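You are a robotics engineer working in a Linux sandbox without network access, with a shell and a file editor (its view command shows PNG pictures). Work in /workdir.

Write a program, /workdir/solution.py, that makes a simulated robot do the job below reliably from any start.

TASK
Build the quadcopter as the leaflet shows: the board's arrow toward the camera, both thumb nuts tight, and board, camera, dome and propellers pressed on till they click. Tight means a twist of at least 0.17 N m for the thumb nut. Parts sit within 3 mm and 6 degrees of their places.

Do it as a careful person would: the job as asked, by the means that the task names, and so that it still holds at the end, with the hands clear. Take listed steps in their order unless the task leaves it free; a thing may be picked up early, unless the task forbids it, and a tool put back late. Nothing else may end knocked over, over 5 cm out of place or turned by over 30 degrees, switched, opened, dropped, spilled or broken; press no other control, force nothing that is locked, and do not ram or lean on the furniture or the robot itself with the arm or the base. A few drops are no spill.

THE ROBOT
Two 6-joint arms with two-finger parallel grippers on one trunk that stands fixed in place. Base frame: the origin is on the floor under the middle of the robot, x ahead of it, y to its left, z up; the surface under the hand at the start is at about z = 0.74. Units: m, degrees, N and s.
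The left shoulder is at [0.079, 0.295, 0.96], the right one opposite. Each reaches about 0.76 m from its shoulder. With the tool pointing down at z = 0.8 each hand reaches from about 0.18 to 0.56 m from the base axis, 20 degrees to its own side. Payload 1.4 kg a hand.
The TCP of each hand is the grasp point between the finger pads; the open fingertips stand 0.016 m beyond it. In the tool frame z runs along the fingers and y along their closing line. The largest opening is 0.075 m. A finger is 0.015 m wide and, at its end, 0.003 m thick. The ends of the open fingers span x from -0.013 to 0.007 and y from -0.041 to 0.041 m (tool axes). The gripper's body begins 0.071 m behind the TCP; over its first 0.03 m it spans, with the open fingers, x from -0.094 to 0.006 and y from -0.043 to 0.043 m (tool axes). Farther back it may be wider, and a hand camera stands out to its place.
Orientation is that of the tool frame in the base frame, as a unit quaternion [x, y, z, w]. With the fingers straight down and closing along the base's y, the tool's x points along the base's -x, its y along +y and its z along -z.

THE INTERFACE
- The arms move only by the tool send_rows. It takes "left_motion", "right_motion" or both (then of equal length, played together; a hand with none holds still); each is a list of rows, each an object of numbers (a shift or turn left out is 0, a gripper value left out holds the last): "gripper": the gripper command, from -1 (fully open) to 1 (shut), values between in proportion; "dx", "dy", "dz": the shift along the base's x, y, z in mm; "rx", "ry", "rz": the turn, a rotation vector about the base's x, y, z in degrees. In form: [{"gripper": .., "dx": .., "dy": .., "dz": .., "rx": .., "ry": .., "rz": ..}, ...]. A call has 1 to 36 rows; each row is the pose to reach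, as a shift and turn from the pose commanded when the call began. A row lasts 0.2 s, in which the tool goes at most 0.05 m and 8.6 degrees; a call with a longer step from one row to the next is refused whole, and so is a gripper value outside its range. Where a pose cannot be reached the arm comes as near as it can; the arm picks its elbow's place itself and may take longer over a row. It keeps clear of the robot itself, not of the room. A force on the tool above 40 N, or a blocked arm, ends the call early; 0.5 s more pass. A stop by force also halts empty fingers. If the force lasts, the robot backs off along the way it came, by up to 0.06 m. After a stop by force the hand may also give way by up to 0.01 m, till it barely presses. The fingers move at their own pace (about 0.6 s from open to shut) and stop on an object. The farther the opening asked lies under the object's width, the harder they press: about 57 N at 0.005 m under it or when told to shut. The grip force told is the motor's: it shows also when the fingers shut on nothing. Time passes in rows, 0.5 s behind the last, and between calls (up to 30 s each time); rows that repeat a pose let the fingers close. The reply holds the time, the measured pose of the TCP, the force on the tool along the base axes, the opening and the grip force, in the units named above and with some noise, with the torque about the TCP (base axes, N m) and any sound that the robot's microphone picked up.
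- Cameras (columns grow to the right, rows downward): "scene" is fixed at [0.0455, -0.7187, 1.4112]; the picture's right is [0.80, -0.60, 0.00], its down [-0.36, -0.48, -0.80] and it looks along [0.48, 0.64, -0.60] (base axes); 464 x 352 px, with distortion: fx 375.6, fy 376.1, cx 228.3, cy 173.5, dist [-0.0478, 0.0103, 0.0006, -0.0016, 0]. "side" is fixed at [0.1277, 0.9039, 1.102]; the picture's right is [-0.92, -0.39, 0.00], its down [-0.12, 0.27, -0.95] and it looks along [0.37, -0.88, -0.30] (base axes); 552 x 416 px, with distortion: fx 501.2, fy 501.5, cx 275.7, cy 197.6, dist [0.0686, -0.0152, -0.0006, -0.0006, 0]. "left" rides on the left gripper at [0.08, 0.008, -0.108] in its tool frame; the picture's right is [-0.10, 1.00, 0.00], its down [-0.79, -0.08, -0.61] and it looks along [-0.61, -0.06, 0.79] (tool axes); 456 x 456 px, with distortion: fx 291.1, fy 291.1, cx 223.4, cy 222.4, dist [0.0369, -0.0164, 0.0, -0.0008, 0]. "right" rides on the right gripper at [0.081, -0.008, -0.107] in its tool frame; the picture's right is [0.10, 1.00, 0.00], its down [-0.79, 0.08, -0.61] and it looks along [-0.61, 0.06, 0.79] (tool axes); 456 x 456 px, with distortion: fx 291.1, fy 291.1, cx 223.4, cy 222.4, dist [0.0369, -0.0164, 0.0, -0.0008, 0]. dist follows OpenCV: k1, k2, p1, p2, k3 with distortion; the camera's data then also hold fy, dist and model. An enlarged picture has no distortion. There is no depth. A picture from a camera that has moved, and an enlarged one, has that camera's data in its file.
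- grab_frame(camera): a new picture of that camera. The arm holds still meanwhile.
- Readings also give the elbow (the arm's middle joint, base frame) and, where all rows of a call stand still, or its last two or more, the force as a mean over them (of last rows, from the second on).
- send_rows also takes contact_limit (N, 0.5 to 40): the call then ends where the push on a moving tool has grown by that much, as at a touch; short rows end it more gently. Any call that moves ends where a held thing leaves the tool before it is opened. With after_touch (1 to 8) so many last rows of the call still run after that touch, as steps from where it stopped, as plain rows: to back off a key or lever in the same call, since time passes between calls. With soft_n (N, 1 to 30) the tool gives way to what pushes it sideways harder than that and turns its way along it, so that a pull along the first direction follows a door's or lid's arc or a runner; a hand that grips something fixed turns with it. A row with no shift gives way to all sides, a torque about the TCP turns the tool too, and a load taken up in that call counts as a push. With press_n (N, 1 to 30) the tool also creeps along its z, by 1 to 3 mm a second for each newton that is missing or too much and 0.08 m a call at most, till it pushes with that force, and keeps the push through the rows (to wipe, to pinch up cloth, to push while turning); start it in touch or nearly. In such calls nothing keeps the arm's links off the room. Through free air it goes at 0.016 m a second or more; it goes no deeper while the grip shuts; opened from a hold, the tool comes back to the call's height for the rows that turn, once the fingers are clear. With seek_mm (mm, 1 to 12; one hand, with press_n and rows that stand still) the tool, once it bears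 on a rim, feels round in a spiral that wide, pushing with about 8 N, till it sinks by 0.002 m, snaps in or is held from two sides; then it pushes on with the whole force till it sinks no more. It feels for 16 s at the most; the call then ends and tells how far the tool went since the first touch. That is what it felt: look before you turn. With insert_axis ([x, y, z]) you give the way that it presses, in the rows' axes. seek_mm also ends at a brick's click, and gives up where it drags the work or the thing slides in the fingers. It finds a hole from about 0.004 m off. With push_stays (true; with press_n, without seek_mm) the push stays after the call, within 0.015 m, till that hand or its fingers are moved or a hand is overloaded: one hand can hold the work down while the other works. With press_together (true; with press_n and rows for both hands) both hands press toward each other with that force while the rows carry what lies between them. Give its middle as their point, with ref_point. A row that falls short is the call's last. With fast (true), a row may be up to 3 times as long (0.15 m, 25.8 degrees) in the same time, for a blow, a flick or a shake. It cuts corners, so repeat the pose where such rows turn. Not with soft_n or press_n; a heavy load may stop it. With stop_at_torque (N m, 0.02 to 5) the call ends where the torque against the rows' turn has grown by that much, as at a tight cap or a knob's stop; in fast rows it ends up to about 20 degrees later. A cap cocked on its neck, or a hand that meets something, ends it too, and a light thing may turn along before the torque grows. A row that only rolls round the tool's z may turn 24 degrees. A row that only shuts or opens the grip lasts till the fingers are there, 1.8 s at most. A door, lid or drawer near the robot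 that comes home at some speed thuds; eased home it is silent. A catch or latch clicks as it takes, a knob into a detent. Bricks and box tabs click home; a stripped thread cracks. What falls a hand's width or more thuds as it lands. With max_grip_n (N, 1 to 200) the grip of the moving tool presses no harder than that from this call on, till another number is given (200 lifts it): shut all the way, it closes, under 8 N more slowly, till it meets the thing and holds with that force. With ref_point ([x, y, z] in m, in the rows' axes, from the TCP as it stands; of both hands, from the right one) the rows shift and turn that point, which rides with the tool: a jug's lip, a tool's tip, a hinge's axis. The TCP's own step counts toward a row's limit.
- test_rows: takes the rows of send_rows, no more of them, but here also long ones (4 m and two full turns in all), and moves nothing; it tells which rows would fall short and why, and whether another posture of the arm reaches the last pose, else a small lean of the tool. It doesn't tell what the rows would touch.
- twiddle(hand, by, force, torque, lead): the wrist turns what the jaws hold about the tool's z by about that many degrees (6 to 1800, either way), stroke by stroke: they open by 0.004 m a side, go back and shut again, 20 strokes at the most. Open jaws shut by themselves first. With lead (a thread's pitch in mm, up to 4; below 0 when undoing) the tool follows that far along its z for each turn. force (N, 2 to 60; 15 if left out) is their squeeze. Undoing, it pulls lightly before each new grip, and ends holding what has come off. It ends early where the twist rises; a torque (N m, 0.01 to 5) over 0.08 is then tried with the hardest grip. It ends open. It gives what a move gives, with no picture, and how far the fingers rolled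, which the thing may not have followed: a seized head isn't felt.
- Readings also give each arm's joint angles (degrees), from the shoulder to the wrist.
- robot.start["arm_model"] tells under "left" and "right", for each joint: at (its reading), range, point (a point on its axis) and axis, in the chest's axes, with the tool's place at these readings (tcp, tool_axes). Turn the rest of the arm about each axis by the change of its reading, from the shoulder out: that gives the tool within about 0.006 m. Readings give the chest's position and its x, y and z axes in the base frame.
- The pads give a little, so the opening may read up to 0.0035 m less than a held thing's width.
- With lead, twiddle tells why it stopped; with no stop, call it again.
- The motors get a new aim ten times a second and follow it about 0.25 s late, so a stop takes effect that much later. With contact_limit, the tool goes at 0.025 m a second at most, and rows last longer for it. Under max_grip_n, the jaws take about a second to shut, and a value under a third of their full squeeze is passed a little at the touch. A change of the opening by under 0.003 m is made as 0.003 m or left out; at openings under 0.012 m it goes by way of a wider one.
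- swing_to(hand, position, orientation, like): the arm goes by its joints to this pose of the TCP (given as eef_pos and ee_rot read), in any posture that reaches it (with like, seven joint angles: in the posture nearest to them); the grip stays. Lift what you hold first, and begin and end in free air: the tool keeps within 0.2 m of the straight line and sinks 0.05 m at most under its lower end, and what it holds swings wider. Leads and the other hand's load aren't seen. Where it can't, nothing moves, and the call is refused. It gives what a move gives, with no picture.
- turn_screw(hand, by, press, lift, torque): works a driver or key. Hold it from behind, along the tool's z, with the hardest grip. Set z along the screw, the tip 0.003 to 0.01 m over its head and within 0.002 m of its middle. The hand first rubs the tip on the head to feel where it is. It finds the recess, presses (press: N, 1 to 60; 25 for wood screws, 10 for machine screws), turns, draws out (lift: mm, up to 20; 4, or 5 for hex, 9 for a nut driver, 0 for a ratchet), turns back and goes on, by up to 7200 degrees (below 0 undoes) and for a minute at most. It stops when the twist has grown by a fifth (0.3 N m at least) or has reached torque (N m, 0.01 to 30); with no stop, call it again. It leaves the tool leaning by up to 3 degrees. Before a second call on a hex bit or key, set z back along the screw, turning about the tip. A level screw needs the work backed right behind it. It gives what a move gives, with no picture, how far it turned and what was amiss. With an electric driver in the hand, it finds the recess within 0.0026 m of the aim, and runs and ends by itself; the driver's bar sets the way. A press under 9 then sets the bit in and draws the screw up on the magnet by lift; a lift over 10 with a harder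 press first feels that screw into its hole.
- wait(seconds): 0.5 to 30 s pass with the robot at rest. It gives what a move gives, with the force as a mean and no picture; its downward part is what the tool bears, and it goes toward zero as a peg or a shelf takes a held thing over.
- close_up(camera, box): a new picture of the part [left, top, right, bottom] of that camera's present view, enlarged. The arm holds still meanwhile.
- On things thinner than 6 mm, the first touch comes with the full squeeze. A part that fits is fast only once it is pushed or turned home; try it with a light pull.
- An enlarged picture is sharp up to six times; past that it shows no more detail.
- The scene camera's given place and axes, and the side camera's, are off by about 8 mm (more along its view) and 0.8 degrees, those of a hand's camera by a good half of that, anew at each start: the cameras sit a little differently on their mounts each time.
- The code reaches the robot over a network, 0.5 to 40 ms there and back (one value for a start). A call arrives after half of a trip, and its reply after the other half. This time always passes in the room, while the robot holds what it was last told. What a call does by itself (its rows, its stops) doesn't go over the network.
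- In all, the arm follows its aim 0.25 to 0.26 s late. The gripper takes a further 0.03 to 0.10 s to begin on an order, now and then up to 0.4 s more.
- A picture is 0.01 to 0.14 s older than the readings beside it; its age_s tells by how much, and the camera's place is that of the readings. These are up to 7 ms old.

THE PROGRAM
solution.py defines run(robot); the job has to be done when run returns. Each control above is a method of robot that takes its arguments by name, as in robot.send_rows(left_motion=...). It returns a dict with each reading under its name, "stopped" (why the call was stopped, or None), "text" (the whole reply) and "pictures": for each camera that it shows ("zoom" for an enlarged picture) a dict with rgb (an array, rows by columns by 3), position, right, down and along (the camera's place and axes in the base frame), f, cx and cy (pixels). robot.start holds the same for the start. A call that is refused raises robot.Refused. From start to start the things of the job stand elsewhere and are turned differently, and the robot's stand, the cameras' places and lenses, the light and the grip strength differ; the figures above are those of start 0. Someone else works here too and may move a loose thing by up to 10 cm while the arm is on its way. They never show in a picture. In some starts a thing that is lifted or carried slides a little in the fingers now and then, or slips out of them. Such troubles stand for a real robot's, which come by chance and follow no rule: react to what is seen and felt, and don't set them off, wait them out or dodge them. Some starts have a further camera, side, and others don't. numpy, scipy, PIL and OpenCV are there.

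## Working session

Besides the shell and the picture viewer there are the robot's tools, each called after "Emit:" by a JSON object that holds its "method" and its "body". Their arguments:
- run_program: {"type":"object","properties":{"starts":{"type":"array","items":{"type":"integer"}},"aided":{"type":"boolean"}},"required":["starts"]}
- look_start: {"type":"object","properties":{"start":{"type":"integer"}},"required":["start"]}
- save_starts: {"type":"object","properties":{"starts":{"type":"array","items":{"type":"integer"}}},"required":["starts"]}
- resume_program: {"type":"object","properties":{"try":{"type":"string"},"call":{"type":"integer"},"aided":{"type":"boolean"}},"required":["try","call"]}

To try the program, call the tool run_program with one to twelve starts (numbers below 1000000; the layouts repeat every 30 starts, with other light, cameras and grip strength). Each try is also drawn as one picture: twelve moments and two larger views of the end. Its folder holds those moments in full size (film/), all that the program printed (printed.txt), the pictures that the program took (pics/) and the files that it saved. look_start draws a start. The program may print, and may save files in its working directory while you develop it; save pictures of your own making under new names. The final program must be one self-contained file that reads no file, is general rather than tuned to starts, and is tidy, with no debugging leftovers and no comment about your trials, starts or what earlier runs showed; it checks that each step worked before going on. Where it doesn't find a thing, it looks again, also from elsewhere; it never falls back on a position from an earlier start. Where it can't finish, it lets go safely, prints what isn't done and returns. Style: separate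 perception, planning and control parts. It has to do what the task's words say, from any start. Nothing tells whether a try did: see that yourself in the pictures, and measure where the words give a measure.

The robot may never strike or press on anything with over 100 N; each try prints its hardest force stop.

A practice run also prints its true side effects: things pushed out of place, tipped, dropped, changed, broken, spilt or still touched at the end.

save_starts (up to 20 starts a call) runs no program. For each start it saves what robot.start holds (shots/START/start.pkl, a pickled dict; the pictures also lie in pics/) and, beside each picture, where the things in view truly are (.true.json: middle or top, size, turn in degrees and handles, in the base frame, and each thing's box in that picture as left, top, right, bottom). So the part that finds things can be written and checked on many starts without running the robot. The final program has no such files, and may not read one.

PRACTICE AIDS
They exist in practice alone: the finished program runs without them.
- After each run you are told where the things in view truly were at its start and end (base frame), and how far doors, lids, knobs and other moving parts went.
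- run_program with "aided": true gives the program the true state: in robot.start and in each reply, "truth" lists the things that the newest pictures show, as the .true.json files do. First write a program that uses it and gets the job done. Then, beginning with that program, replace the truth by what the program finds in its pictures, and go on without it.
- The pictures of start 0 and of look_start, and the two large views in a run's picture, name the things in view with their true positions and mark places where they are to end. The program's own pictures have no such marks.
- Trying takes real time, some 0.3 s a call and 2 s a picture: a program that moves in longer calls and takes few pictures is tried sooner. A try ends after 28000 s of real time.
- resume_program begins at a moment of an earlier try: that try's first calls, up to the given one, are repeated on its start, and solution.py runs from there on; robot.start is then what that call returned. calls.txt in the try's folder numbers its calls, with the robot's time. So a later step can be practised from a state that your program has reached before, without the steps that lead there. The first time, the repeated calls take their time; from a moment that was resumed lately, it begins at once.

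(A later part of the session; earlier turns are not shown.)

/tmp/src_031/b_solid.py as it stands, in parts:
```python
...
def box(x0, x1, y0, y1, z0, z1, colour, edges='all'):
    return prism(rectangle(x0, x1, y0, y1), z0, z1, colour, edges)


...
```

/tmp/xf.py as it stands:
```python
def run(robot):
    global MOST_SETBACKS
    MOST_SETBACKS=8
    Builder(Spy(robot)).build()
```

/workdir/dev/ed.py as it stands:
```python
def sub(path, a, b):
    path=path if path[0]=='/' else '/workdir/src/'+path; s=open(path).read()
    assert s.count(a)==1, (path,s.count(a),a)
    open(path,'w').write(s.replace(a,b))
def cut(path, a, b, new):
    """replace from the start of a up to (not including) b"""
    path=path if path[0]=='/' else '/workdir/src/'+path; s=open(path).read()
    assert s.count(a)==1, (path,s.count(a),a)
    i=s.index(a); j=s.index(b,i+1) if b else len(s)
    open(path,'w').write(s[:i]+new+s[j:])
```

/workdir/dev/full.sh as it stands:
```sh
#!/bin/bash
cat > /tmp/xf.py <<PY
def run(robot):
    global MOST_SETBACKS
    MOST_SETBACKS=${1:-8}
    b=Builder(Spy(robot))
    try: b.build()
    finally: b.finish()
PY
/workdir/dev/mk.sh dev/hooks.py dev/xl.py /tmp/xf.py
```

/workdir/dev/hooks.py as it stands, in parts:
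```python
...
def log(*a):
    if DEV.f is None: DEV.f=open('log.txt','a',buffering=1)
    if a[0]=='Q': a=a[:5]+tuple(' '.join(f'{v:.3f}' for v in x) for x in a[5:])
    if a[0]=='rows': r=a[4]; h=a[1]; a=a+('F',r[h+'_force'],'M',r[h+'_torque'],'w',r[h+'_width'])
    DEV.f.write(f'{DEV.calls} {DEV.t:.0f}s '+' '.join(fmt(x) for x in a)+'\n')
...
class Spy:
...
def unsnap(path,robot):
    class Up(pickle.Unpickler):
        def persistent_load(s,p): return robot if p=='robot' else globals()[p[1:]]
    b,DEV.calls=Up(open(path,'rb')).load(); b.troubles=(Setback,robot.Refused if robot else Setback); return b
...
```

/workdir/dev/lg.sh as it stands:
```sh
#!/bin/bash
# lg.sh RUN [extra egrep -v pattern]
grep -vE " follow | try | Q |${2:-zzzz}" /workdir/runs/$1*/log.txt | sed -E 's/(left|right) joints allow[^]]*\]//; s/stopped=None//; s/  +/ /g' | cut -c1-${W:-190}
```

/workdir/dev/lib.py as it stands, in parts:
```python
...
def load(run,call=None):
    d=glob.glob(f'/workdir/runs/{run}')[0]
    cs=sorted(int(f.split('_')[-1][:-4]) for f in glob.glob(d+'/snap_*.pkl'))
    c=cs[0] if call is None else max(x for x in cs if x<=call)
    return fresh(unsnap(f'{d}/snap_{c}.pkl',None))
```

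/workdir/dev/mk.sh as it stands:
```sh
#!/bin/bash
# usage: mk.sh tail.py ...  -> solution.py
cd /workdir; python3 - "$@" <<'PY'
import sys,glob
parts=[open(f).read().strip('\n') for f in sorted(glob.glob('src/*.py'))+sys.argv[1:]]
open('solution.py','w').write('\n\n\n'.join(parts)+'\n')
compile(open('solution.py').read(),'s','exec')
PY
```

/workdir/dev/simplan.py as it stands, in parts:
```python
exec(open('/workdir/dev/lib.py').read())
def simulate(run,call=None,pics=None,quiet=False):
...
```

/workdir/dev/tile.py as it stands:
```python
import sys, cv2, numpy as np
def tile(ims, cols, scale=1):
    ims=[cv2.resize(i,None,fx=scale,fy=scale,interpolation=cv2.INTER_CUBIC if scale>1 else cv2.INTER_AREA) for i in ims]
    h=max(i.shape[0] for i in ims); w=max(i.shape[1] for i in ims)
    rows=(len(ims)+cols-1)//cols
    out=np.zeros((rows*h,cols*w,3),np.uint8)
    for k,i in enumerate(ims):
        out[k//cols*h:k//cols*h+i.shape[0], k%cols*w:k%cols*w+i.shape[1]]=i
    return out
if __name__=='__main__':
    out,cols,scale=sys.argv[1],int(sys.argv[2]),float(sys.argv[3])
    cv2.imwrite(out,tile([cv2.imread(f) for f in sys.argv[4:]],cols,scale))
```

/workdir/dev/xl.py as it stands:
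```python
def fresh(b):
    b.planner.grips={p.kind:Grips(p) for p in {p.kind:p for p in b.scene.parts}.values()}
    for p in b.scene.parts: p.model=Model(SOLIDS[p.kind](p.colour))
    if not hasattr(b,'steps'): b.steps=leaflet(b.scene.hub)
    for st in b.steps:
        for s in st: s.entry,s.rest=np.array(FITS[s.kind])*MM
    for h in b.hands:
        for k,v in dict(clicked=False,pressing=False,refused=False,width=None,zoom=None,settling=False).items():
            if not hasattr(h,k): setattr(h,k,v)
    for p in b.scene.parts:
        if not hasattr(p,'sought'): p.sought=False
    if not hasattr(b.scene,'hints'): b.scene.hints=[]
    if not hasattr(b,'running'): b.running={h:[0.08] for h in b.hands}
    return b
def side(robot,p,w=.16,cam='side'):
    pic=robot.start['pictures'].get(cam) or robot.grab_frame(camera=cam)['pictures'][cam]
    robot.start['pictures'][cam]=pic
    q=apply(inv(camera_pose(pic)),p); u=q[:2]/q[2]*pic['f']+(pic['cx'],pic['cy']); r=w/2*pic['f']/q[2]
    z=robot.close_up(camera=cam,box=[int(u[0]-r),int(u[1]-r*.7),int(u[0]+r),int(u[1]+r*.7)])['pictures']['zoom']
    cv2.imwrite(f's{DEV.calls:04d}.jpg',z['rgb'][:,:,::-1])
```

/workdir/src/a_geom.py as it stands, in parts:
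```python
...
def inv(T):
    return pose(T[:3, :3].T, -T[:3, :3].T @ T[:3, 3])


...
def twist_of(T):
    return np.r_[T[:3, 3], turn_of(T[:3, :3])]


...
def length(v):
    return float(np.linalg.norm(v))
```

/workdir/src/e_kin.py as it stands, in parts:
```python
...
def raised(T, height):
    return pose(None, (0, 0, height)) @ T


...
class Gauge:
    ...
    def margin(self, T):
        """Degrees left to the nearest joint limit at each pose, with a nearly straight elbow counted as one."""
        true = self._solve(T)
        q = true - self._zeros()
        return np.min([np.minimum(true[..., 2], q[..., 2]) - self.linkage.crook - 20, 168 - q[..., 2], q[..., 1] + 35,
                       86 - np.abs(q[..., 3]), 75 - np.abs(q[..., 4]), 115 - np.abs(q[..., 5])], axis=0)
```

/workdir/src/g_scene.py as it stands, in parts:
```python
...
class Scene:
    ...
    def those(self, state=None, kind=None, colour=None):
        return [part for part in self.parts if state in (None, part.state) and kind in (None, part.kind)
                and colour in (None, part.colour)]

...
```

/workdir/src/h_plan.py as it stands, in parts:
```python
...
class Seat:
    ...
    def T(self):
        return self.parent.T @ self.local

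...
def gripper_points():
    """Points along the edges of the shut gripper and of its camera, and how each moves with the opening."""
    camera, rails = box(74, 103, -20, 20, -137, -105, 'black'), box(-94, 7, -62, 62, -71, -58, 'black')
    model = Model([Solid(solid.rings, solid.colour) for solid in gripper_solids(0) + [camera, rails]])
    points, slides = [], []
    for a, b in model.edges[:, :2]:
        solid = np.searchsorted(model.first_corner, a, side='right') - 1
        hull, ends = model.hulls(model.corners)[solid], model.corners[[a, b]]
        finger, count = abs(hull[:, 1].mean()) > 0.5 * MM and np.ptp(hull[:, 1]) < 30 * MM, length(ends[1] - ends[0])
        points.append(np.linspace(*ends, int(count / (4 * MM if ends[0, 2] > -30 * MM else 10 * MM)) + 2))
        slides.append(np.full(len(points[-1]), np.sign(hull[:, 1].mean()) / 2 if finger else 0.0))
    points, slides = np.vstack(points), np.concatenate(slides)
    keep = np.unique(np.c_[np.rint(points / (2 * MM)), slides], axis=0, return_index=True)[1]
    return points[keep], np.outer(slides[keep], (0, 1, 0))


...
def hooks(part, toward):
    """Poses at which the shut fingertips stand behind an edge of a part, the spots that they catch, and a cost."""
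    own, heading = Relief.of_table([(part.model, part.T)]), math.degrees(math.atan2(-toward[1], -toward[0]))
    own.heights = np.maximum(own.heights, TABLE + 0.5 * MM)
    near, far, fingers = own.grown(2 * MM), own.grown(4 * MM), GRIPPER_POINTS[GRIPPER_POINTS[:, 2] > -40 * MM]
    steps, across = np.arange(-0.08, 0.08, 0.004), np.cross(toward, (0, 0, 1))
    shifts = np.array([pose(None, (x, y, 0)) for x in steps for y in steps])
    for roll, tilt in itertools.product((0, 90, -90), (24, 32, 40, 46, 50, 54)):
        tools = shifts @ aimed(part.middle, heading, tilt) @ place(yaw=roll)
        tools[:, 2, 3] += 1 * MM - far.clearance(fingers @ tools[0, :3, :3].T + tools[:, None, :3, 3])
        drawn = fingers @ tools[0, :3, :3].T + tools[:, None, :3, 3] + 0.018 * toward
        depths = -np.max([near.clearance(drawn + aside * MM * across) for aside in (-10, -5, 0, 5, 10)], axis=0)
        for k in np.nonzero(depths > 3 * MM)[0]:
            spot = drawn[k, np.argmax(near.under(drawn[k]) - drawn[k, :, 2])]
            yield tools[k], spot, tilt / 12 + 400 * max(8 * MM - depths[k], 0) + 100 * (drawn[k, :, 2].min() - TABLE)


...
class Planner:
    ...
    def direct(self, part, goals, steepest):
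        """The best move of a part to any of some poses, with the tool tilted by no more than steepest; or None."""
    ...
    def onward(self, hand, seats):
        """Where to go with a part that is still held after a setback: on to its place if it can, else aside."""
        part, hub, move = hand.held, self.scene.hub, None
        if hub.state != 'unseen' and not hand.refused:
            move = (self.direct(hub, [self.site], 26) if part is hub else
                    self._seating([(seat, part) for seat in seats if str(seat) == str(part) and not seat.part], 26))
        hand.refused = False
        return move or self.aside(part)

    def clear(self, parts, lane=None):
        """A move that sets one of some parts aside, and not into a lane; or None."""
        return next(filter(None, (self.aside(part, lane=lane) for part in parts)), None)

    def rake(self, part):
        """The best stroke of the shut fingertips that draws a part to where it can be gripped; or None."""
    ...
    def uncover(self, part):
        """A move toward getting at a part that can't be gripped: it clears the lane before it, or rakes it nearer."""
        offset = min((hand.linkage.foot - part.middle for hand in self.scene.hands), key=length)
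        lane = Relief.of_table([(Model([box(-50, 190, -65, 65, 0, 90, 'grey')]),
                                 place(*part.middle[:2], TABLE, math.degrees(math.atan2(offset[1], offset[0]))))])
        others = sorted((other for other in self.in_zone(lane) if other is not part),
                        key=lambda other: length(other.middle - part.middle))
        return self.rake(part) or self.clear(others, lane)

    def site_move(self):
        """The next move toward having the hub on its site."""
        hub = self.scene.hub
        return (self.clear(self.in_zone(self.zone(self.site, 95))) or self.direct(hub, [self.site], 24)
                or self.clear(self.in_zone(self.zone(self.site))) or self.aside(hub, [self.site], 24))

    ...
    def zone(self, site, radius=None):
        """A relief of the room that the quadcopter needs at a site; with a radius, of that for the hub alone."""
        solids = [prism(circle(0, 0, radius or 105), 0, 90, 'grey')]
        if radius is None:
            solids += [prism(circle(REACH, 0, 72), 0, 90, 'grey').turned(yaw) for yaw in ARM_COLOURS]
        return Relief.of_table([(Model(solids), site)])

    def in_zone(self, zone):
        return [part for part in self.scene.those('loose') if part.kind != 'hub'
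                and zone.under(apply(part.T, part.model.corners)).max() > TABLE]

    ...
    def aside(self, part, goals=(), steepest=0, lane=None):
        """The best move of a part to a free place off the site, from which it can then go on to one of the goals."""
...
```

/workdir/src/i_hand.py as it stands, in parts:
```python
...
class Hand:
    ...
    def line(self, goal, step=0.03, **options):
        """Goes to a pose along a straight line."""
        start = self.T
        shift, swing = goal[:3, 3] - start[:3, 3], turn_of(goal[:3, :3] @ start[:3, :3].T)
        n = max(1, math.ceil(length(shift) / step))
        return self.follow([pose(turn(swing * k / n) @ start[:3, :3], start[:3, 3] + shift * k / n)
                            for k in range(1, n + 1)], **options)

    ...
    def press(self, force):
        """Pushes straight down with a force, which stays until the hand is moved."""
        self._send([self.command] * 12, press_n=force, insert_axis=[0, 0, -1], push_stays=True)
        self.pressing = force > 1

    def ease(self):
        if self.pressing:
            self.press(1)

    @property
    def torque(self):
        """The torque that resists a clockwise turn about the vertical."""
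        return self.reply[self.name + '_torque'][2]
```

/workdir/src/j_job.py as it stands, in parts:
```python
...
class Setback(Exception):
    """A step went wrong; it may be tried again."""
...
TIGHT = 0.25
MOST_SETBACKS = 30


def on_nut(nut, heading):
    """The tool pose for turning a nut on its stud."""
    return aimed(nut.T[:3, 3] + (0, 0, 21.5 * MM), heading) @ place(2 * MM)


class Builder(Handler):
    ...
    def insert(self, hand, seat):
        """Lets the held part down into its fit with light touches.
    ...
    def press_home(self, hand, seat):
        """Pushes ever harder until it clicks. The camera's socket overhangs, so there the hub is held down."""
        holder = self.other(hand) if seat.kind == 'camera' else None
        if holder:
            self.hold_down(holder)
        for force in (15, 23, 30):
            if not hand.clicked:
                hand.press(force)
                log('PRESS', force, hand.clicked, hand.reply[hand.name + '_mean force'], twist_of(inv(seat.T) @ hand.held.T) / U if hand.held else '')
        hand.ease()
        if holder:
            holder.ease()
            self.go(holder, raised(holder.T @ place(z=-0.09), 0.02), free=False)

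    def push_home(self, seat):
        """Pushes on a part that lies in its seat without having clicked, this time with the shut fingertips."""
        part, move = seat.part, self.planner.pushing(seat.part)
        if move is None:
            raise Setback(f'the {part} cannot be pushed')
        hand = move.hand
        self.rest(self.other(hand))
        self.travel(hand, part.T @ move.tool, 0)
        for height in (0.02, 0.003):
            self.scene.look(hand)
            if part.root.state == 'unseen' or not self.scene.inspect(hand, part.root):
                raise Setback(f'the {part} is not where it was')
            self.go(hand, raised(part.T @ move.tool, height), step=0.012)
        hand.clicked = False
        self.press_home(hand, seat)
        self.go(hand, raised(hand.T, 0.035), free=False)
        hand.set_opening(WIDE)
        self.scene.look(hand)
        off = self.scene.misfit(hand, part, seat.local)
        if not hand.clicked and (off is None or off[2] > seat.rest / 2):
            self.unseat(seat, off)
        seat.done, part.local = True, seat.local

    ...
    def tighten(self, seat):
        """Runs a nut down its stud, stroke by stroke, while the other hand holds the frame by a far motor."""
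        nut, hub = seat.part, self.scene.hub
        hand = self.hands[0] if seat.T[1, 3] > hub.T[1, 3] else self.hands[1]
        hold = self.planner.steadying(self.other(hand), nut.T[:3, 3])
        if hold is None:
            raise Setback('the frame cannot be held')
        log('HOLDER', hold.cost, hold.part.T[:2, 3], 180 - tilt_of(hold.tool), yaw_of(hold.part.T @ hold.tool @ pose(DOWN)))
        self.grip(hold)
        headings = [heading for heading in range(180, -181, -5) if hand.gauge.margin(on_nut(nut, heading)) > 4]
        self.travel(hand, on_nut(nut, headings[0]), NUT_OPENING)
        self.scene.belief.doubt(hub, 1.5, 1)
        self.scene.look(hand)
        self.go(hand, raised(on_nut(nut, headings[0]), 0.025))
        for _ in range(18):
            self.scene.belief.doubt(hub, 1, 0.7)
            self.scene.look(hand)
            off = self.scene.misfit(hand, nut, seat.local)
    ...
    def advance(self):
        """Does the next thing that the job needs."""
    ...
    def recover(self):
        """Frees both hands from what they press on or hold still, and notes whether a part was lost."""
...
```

View /workdir/v/a.png

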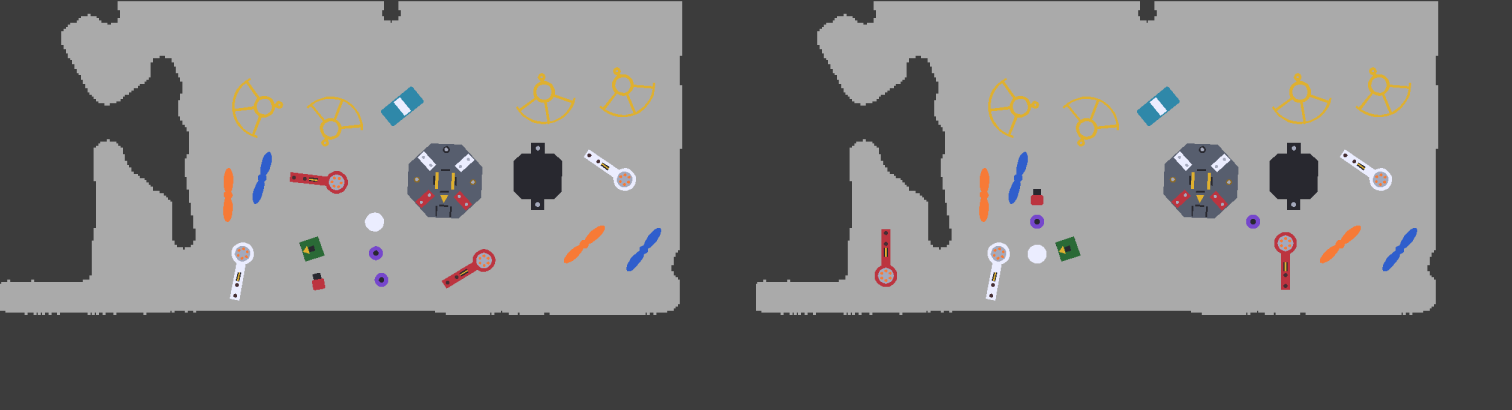

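```bash
cd /workdir; ls runs/039_start97/*.jpg | head -14 | xargs -n1 basename | tr '\n' ' '; python3 dev/tile.py v/a.png 3 1 runs/039_start97/o0111_look.jpg runs/039_start97/s0121.jpg runs/039_start97/s0161.jpg
```

```text
o0111_look.jpg o0112_inspect.jpg o0114_inspect.jpg o0132_confirm.jpg o0132_look.jpg o0134_look.jpg o0135_inspect.jpg o0137_inspect.jpg o0151_confirm.jpg o0151_look.jpg o0154_look.jpg o0155_inspect.jpg o0157_inspect.jpg o0170_confirm.jpg 
```

View /workdir/v/a.png

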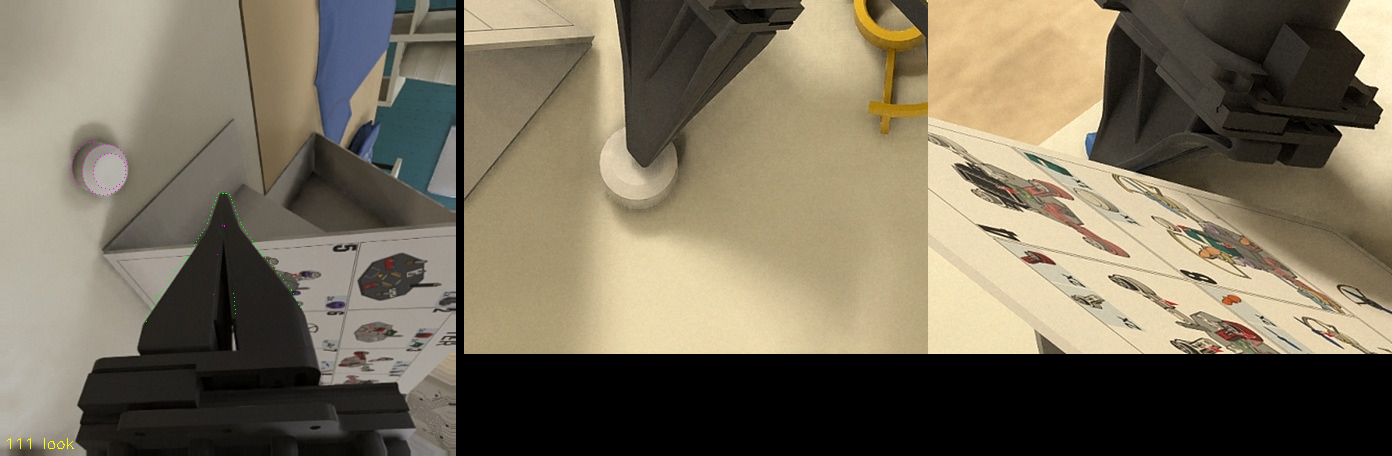

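```bash
cd /workdir; python3 - <<'E'
import sys; sys.path.insert(0,'/workdir/dev')
from ed import *
sub('h_plan.py',"box(-94, 7, -62, 62, -71, -58, 'black')","box(-94, 7, -52, 52, -71, -58, 'black')")
sub('h_plan.py',"(24, 32, 40, 46, 50, 54)","(24, 32, 40, 46, 52, 58)")
sub('h_plan.py','''                or self.clear(self.in_zone(self.zone(self.site))) or self.aside(hub, [self.site], 24))''','''                or self.direct(hub, [self.site], 48) or self.clear(self.in_zone(self.zone(self.site)))
                or self.aside(hub, [self.site], 48) or self.uncover(hub))''')
sub('h_plan.py',"self.direct(hub, [self.site], 26) if part is hub","self.direct(hub, [self.site], 50) if part is hub")
sub('h_plan.py',"        return self.rake(part) or self.clear(others, lane)","        return (self.rake(part) if length(offset[:2]) > 0.5 else None) or self.clear(others, lane)")
E
export OMP_NUM_THREADS=1 OPENBLAS_NUM_THREADS=1; rm -f /tmp/sp_*; (python3 dev/simplan.py a 035_start67 038_start97 > /tmp/o1 2>&1 &  python3 dev/simplan.py b 038_start113 038_start116  > /tmp/o2 2>&1; wait); cat /tmp/o1 /tmp/o2; sed -n '/^def gripper_points/,/^GRIPPER_POINTS/p' src/h_plan.py | head -3; W=170 dev/lg.sh 031_start33 | grep -E "PRESS" | head -20
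```

```text
035_start67 33 95s board>0 nut>0 hub>16 plate>0 nut>0 guard!7 guard>24 RAKE prop c13 t52 L77 turn38 prop>48 RAKE battery c10 t52 L57 turn39 battery>40 RAKE dome c13 t58 L77 turn21 dome>40
038_start97 33 87s board>0 nut>0 hub>16 plate>0 nut>0 guard!7 guard>24 RAKE prop c13 t58 L97 turn30 prop>48 RAKE battery c9 t52 L57 turn39 battery>40 RAKE dome c14 t58 L47 turn-22 dome>48
038_start113 35 91s nut>0 nut>0 dome>0 hub>32 arm>0 arm>0 camera>0 guard>32 guard>48 guard>40 RAKE guard c8 t40 L67 turn14 guard>40 RAKE battery c16 t52 L47 turn28 battery>48
038_start116 30 56s battery>0 board>0 camera>0 nut>0 hub>24 camera!8 nut>24 guard!9 RAKE guard c12 t52 L87 turn-5 guard>48 dome>32
def gripper_points():
    """Points along the edges of the shut gripper and of its camera, and how each moves with the opening."""
    camera, rails = box(74, 103, -20, 20, -137, -105, 'black'), box(-94, 7, -52, 52, -71, -58, 'black')
177 215s PRESS 15 False [-1.77, -2.35, 12.6] [ 1.47 -0.44 0.2 -0.13 0.21 0.7 ]
178 218s PRESS 23 False [-2.63, -4.48, 21.67] [ 0.94 -1.37 -0.81 -0.93 0.43 0.71]
179 220s PRESS 30 True [-3.85, -5.82, 28.31] [ 1.57 -0.95 -2.07 -1.15 0.19 0.82]
212 261s PRESS 15 False [-2.95, -2.25, 11.71] [-0.78 0.77 -0.36 0.46 0.3 -0.21]
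213 264s PRESS 23 True [-5.67, -4.09, 20.87] [-0.71 -0. -2. 0.37 -0.58 -0.06]
924 1151s PRESS 15 False [-1.79, 0.61, 13.04] [-0.49 0.43 -0.12 -0.28 0.44 0.02]
925 1154s PRESS 23 True [-2.74, 1.33, 22.25] [-0.51 -0.15 -1.16 -0.38 0.65 0.13]
953 1185s PRESS 15 False [0.1, 0.95, 11.49] [ 0.49 -1.42 -1.06 -0.6 0.32 -0.28]
954 1188s PRESS 23 True [-1.75, 2.69, 20.22] [ 0.62 -1.83 -2.9 -1. 0.84 -0.4 ]
992 1226s PRESS 15 False [0.26, -0.45, 11.71] [ 0.56 0.42 -0.94 0.13 -0.26 0.3 ]
993 1229s PRESS 23 True [-1.47, -0.78, 21.03] [ 0.91 0.64 -2.59 0.26 -0.43 0.68]
1019 1261s PRESS 15 False [-0.58, -1.95, 13.63] [ 0.13 0.24 0.29 0.35 -0.13 0.41]
1020 1264s PRESS 23 True [-1.2, -3.29, 22.61] [-0.29 0.46 -1.06 0.84 -0.03 0.4 ]
1288 1508s PRESS 15 False [2.43, -2.16, 11.86] [-0.32 -0.66 0.56 -0.61 -0.67 -0.38]
1289 1511s PRESS 23 True [-0.55, 0.13, 19.73] [-0.38 -0.35 -1.59 -0.7 -0.87 -0.33]
```

```bash
cd /workdir; for r in runs/031_start*; do echo -n "$(basename $r): "; awk '$3=="MOVE"{k=$5} $3=="PRESS" && ($5=="True" || $4=="30"){gsub(/[\],]/,"",$8); printf "%s:%s%s(%.0f) ",k,$4,($5=="True"?"":"X"),$8}' $r/log.txt; echo; done
```

```text
031_start31: camera:23(21) board:23(20) 
031_start33: camera:30(28) board:23(21) prop:23(22) prop:23(20) prop:23(21) prop:23(23) dome:23(20) 
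031_start34: 
031_start35: camera:23(22) board:23(21) prop:23(22) prop:23(20) prop:23(20) prop:23(22) dome:23(20) 
031_start38: camera:30(29) board:30(28) 
031_start40: camera:30(28) board:23(21) prop:23(22) prop:23(20) prop:23(21) prop:15(13) dome:30(27) 
031_start41: camera:30X(28) camera:23(21) board:30(28) prop:23(22) prop:15(13) prop:23(20) prop:30(28) dome:23(20) 
031_start42: camera:30(28) board:23(21) prop:15(11) prop:23(22) prop:15(13) prop:15(11) dome:23(20) 
```

```bash
cd /workdir; python3 - <<'E'
import sys; sys.path.insert(0,'/workdir/dev')
from ed import *
sub('i_hand.py','''    def ease(self):
        if self.pressing:
            self.press(1)
''','''    def ease(self):
        if self.pressing:
            self.press(1)

    def shove(self, force):
        """Pushes down harder than press can, by aiming deep and stopping at a force."""
        self.pressing = self.line(raised(self.T, -0.08), free=False, contact_limit=force)
        self.ease()
''')
sub('j_job.py','''        for force in (15, 23, 30):
''','''        for force in PUSHES:
''')
sub('j_job.py','''        hand.ease()
        if holder:
''','''        hand.ease()
        if not hand.clicked:
            hand.shove(SHOVE)
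            log('SHOVE', hand.clicked, twist_of(inv(seat.T) @ hand.held.T) / U if hand.held else '')
        if holder:
''')
sub('j_job.py','''MOST_SETBACKS = 30
''','''# The pushes that are tried in turn until a part clicks (N).
PUSHES, SHOVE = (15, 23, 30), 35
MOST_SETBACKS = 30
''')
E
ls runs/031_start33/snap* | xargs -n1 basename | sort -t_ -k2 -n | head -12 | tr '\n' ' '; grep MOVE runs/031_start33/log.txt | head -8 | cut -c1-120
cat > /tmp/x.py <<'E'
def run(robot):
    global PUSHES
    PUSHES=(5,)
    b=fresh(unsnap('/workdir/runs/031_start33/snap_SNAP.pkl',Spy(robot)))
    for k in range(3):
        try: b.advance()
        except Setback as e: log('SETBACK',e); b.recover()
E
```

```text
snap_56.pkl snap_74.pkl snap_93.pkl snap_112.pkl snap_131.pkl snap_149.pkl snap_186.pkl snap_218.pkl snap_245.pkl snap_278.pkl snap_310.pkl snap_336.pkl 56 70s MOVE green board right 0.60 tilt 0.00 [35.55  1.77] [ 37. -28.] 90.00 aside
74 94s MOVE white dome left 0.94 tilt 0.00 [30.   -4.76] [35. 18.] 0.00 aside
93 116s MOVE grey hub left 2.01 tilt 24.00 [47.49  4.37] [35.5  0. ] -90.00 aside
112 134s MOVE black plate right 3.25 tilt 8.00 [48.11 -9.48] [ 53. -18.] -90.00 aside
131 158s MOVE red camera right 5.05 tilt 24.00 [ 58.02 -12.37] [ 53. -30.] 0.00 aside
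149 178s MOVE red camera right 1.51 tilt 0.00 [ 53.   -29.93] [29.37  0.41] -90.07 seat
186 230s MOVE green board right 0.73 tilt 0.00 [ 36.89 -28.03] [35.09  0.56] -90.51 seat
218 268s MOVE white arm right 0.54 tilt 0.00 [ 47.32 -25.1 ] [43.32 -7.98] -45.70 seat
```

```bash
cd /workdir; sed -i 's/SNAP/149/; s/range(3)/range(2)/' /tmp/x.py; dev/mk.sh dev/hooks.py dev/xl.py /tmp/x.py
```

```text
(no output)
```

Emit:
{"method": "resume_program", "body": {"try": "031_start33", "call": 149}}

```text
start 33: the program ran to its end; ended at 280 s after 75 calls; force stops 1, the hardest at 40 N; side effects: none; picture: runs/040_start33/film.png
truly, at the start (base frame, m): quadcopter hub middle [0.482, 0.038, 0.773], turned -95.0 degrees; motor arm middle [0.373, -0.203, 0.765], turned 152.0 degrees; rotor guard middle [0.66, -0.21, 0.754], turned -93.0 degrees; motor arm middle [0.401, 0.291, 0.765], turned 92.0 degrees; rotor guard middle [0.579, 0.253, 0.754], turned 64.0 degrees; motor arm middle [0.47, 0.287, 0.765], turned 90.0 degrees; rotor guard middle [0.617, 0.398, 0.754], turned 84.0 degrees; motor arm middle [0.476, -0.225, 0.765], turned -78.0 degrees; rotor guard middle [0.62, -0.355, 0.754], turned 42.0 degrees; top plate middle [0.49, -0.1, 0.748], turned 0.0 degrees; flight battery middle [0.444, 0.192, 0.755], turned -78.0 degrees; kit propeller middle [0.341, -0.346, 0.748], turned -38.0 degrees; kit propeller middle [0.446, 0.414, 0.748], turned 17.0 degrees; kit propeller middle [0.336, 0.266, 0.748], turned 83.0 degrees; kit propeller middle [0.474, -0.367, 0.748], turned 8.0 degrees; control board middle [0.364, 0.012, 0.745], turned 148.0 degrees
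truly, at the end (base frame, m): quadcopter hub middle [0.355, -0.006, 0.773], turned -90.0 degrees; motor arm middle [0.373, -0.203, 0.765], turned 152.0 degrees; rotor guard middle [0.66, -0.21, 0.754], turned -93.0 degrees; motor arm middle [0.401, 0.291, 0.765], turned 92.0 degrees; rotor guard middle [0.579, 0.253, 0.754], turned 64.0 degrees; motor arm middle [0.47, 0.287, 0.765], turned 90.0 degrees; rotor guard middle [0.617, 0.398, 0.754], turned 84.0 degrees; motor arm middle [0.476, -0.225, 0.765], turned -78.0 degrees; rotor guard middle [0.62, -0.355, 0.754], turned 42.0 degrees; top plate middle [0.539, -0.184, 0.748], turned -89.0 degrees; flight battery middle [0.444, 0.192, 0.755], turned -78.0 degrees; kit propeller middle [0.341, -0.346, 0.748], turned -38.0 degrees; kit propeller middle [0.446, 0.414, 0.748], turned 17.0 degrees; kit propeller middle [0.336, 0.266, 0.748], turned 83.0 degrees; kit propeller middle [0.474, -0.367, 0.748], turned 8.0 degrees; control board middle [0.355, -0.006, 0.756], turned -90.0 degrees
```

```bash
cd /workdir; W=260 dev/lg.sh 040_start33 " held |rows (left|right) [0-9]+ \{\}" | tail -32
```

```text
156 190s take error [-0.91 -1.66 -1.78 0.62 -0.09 -0.13]
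157 191s take error [-0.71 0.68 0.76 -0.1 -0.02 0.03]
158 192s gripped red camera 21.00 22.00
169 202s HOVER red camera [-0.87 -0.01 10.23 -0.39 0.02 -0.16] [0. 0.]
170 204s TAP 0.25 [-0.52 -0.55 1.65 -0.16 -0.02 -0.14]
171 204s SEEN red camera [-0.26 -0.12 1.65 0.08 0.03 -0.01]
175 209s moved? 0.58 [-0.88 -1.41 -0.04 0.01 0. 0.25]
177 215s rows left 12 {'press_n': 4, 'insert_axis': [0, 0, -1], 'push_stays': True} F [-1.6, 2.3, 6.4] M [0.05, -0.04, -0.01] w 0.00
177 215s HOLD [-0.94 -0.22 -1.84 0.84 0.26 -0.9 ]
178 218s rows right 12 {'press_n': 5, 'insert_axis': [0, 0, -1], 'push_stays': True} F [-1.6, -2.0, 8.4] M [-0.06, -0.04, -0.05] w 0.02
178 218s PRESS 5 False [0.14, -0.26, 6.36] [-0.09 0.55 0.78 0.07 0.19 0.2 ]
179 221s rows right 12 {'press_n': 1, 'insert_axis': [0, 0, -1], 'push_stays': True} F [2.1, 0.9, 5.6] M [-0.05, 0.05, 0.02] w 0.02
180 224s rows right 3 {'contact_limit': 35} stopped=stopped in row 3 (right hand): the force on the tool passed its limit at 40 N (the readings are from after the stop); the commanded pose is now the measured one heard=snap stops so far=1, the hardest at 40 N 
180 224s SHOVE True [ 2.77 -3.18 2.45 -2.65 -1.06 0.45]
181 227s rows left 12 {'press_n': 1, 'insert_axis': [0, 0, -1], 'push_stays': True} stops so far=1, the hardest at 40 N F [-3.1, 2.6, 4.7] M [0.05, -0.06, -0.02] w 0.00
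186 230s misfit red camera 0.74 177.80 [ 0.12 -0.07 0.49 -0.07 -0.21 0.41]
186 230s MOVE green board right 0.73 tilt 0.00 [ 36.9 -28.04] [34.8 0.17] -90.19 seat
196 244s take error [ 0.1 2.2 -0.36 -0.17 -0.03 -0.32]
197 246s gripped green board 34.70 36.00
209 259s HOVER green board [ 2.81 -0.76 9.3 -0.23 -0.24 -0.22] [0. 0.]
210 260s TAP -0.65 [-0.83 0.44 4.08 0.15 0.32 -0.1 ]
211 260s SEEN green board [ 0.87 1.14 4.12 0.43 0.19 -0.38]
214 263s HOVER green board [-1.03 0.53 8.64 0.01 0.18 0.14] [-0.67 0.51]
215 264s TAP -1.20 [-0.89 0.58 1.2 0.31 -0.12 0.13]
216 264s SEEN green board [-0.21 0.21 1.37 0.33 0.04 0.06]
217 268s rows right 12 {'press_n': 5, 'insert_axis': [0, 0, -1], 'push_stays': True} stops so far=1, the hardest at 40 N F [-1.4, -0.6, 8.5] M [0.04, 0.12, 0.0] w 0.03
217 268s PRESS 5 False [0.16, 0.01, 6.15] [-0.16 1.29 0.46 0.34 -0. 0.05]
218 271s rows right 12 {'press_n': 1, 'insert_axis': [0, 0, -1], 'push_stays': True} stops so far=1, the hardest at 40 N F [1.3, 1.4, 5.8] M [0.02, 0.09, 0.05] w 0.03
219 275s rows right 3 {'contact_limit': 35} heard=snap stops so far=1, the hardest at 40 N F [-7.4, -4.5, 34.5] M [0.34, -0.02, 0.17] w 0.04
220 278s rows right 12 {'press_n': 1, 'insert_axis': [0, 0, -1], 'push_stays': True} stops so far=1, the hardest at 40 N F [1.3, 3.1, 8.5] M [-0.18, 0.26, -0.06] w 0.04
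220 278s SHOVE True [-0.13 0.83 -1.14 1.28 -1.11 -0.14]
224 280s misfit green board 0.68 184.20 [ 0.27 -0.1 0.58 -0.37 -0.3 0.02]
```

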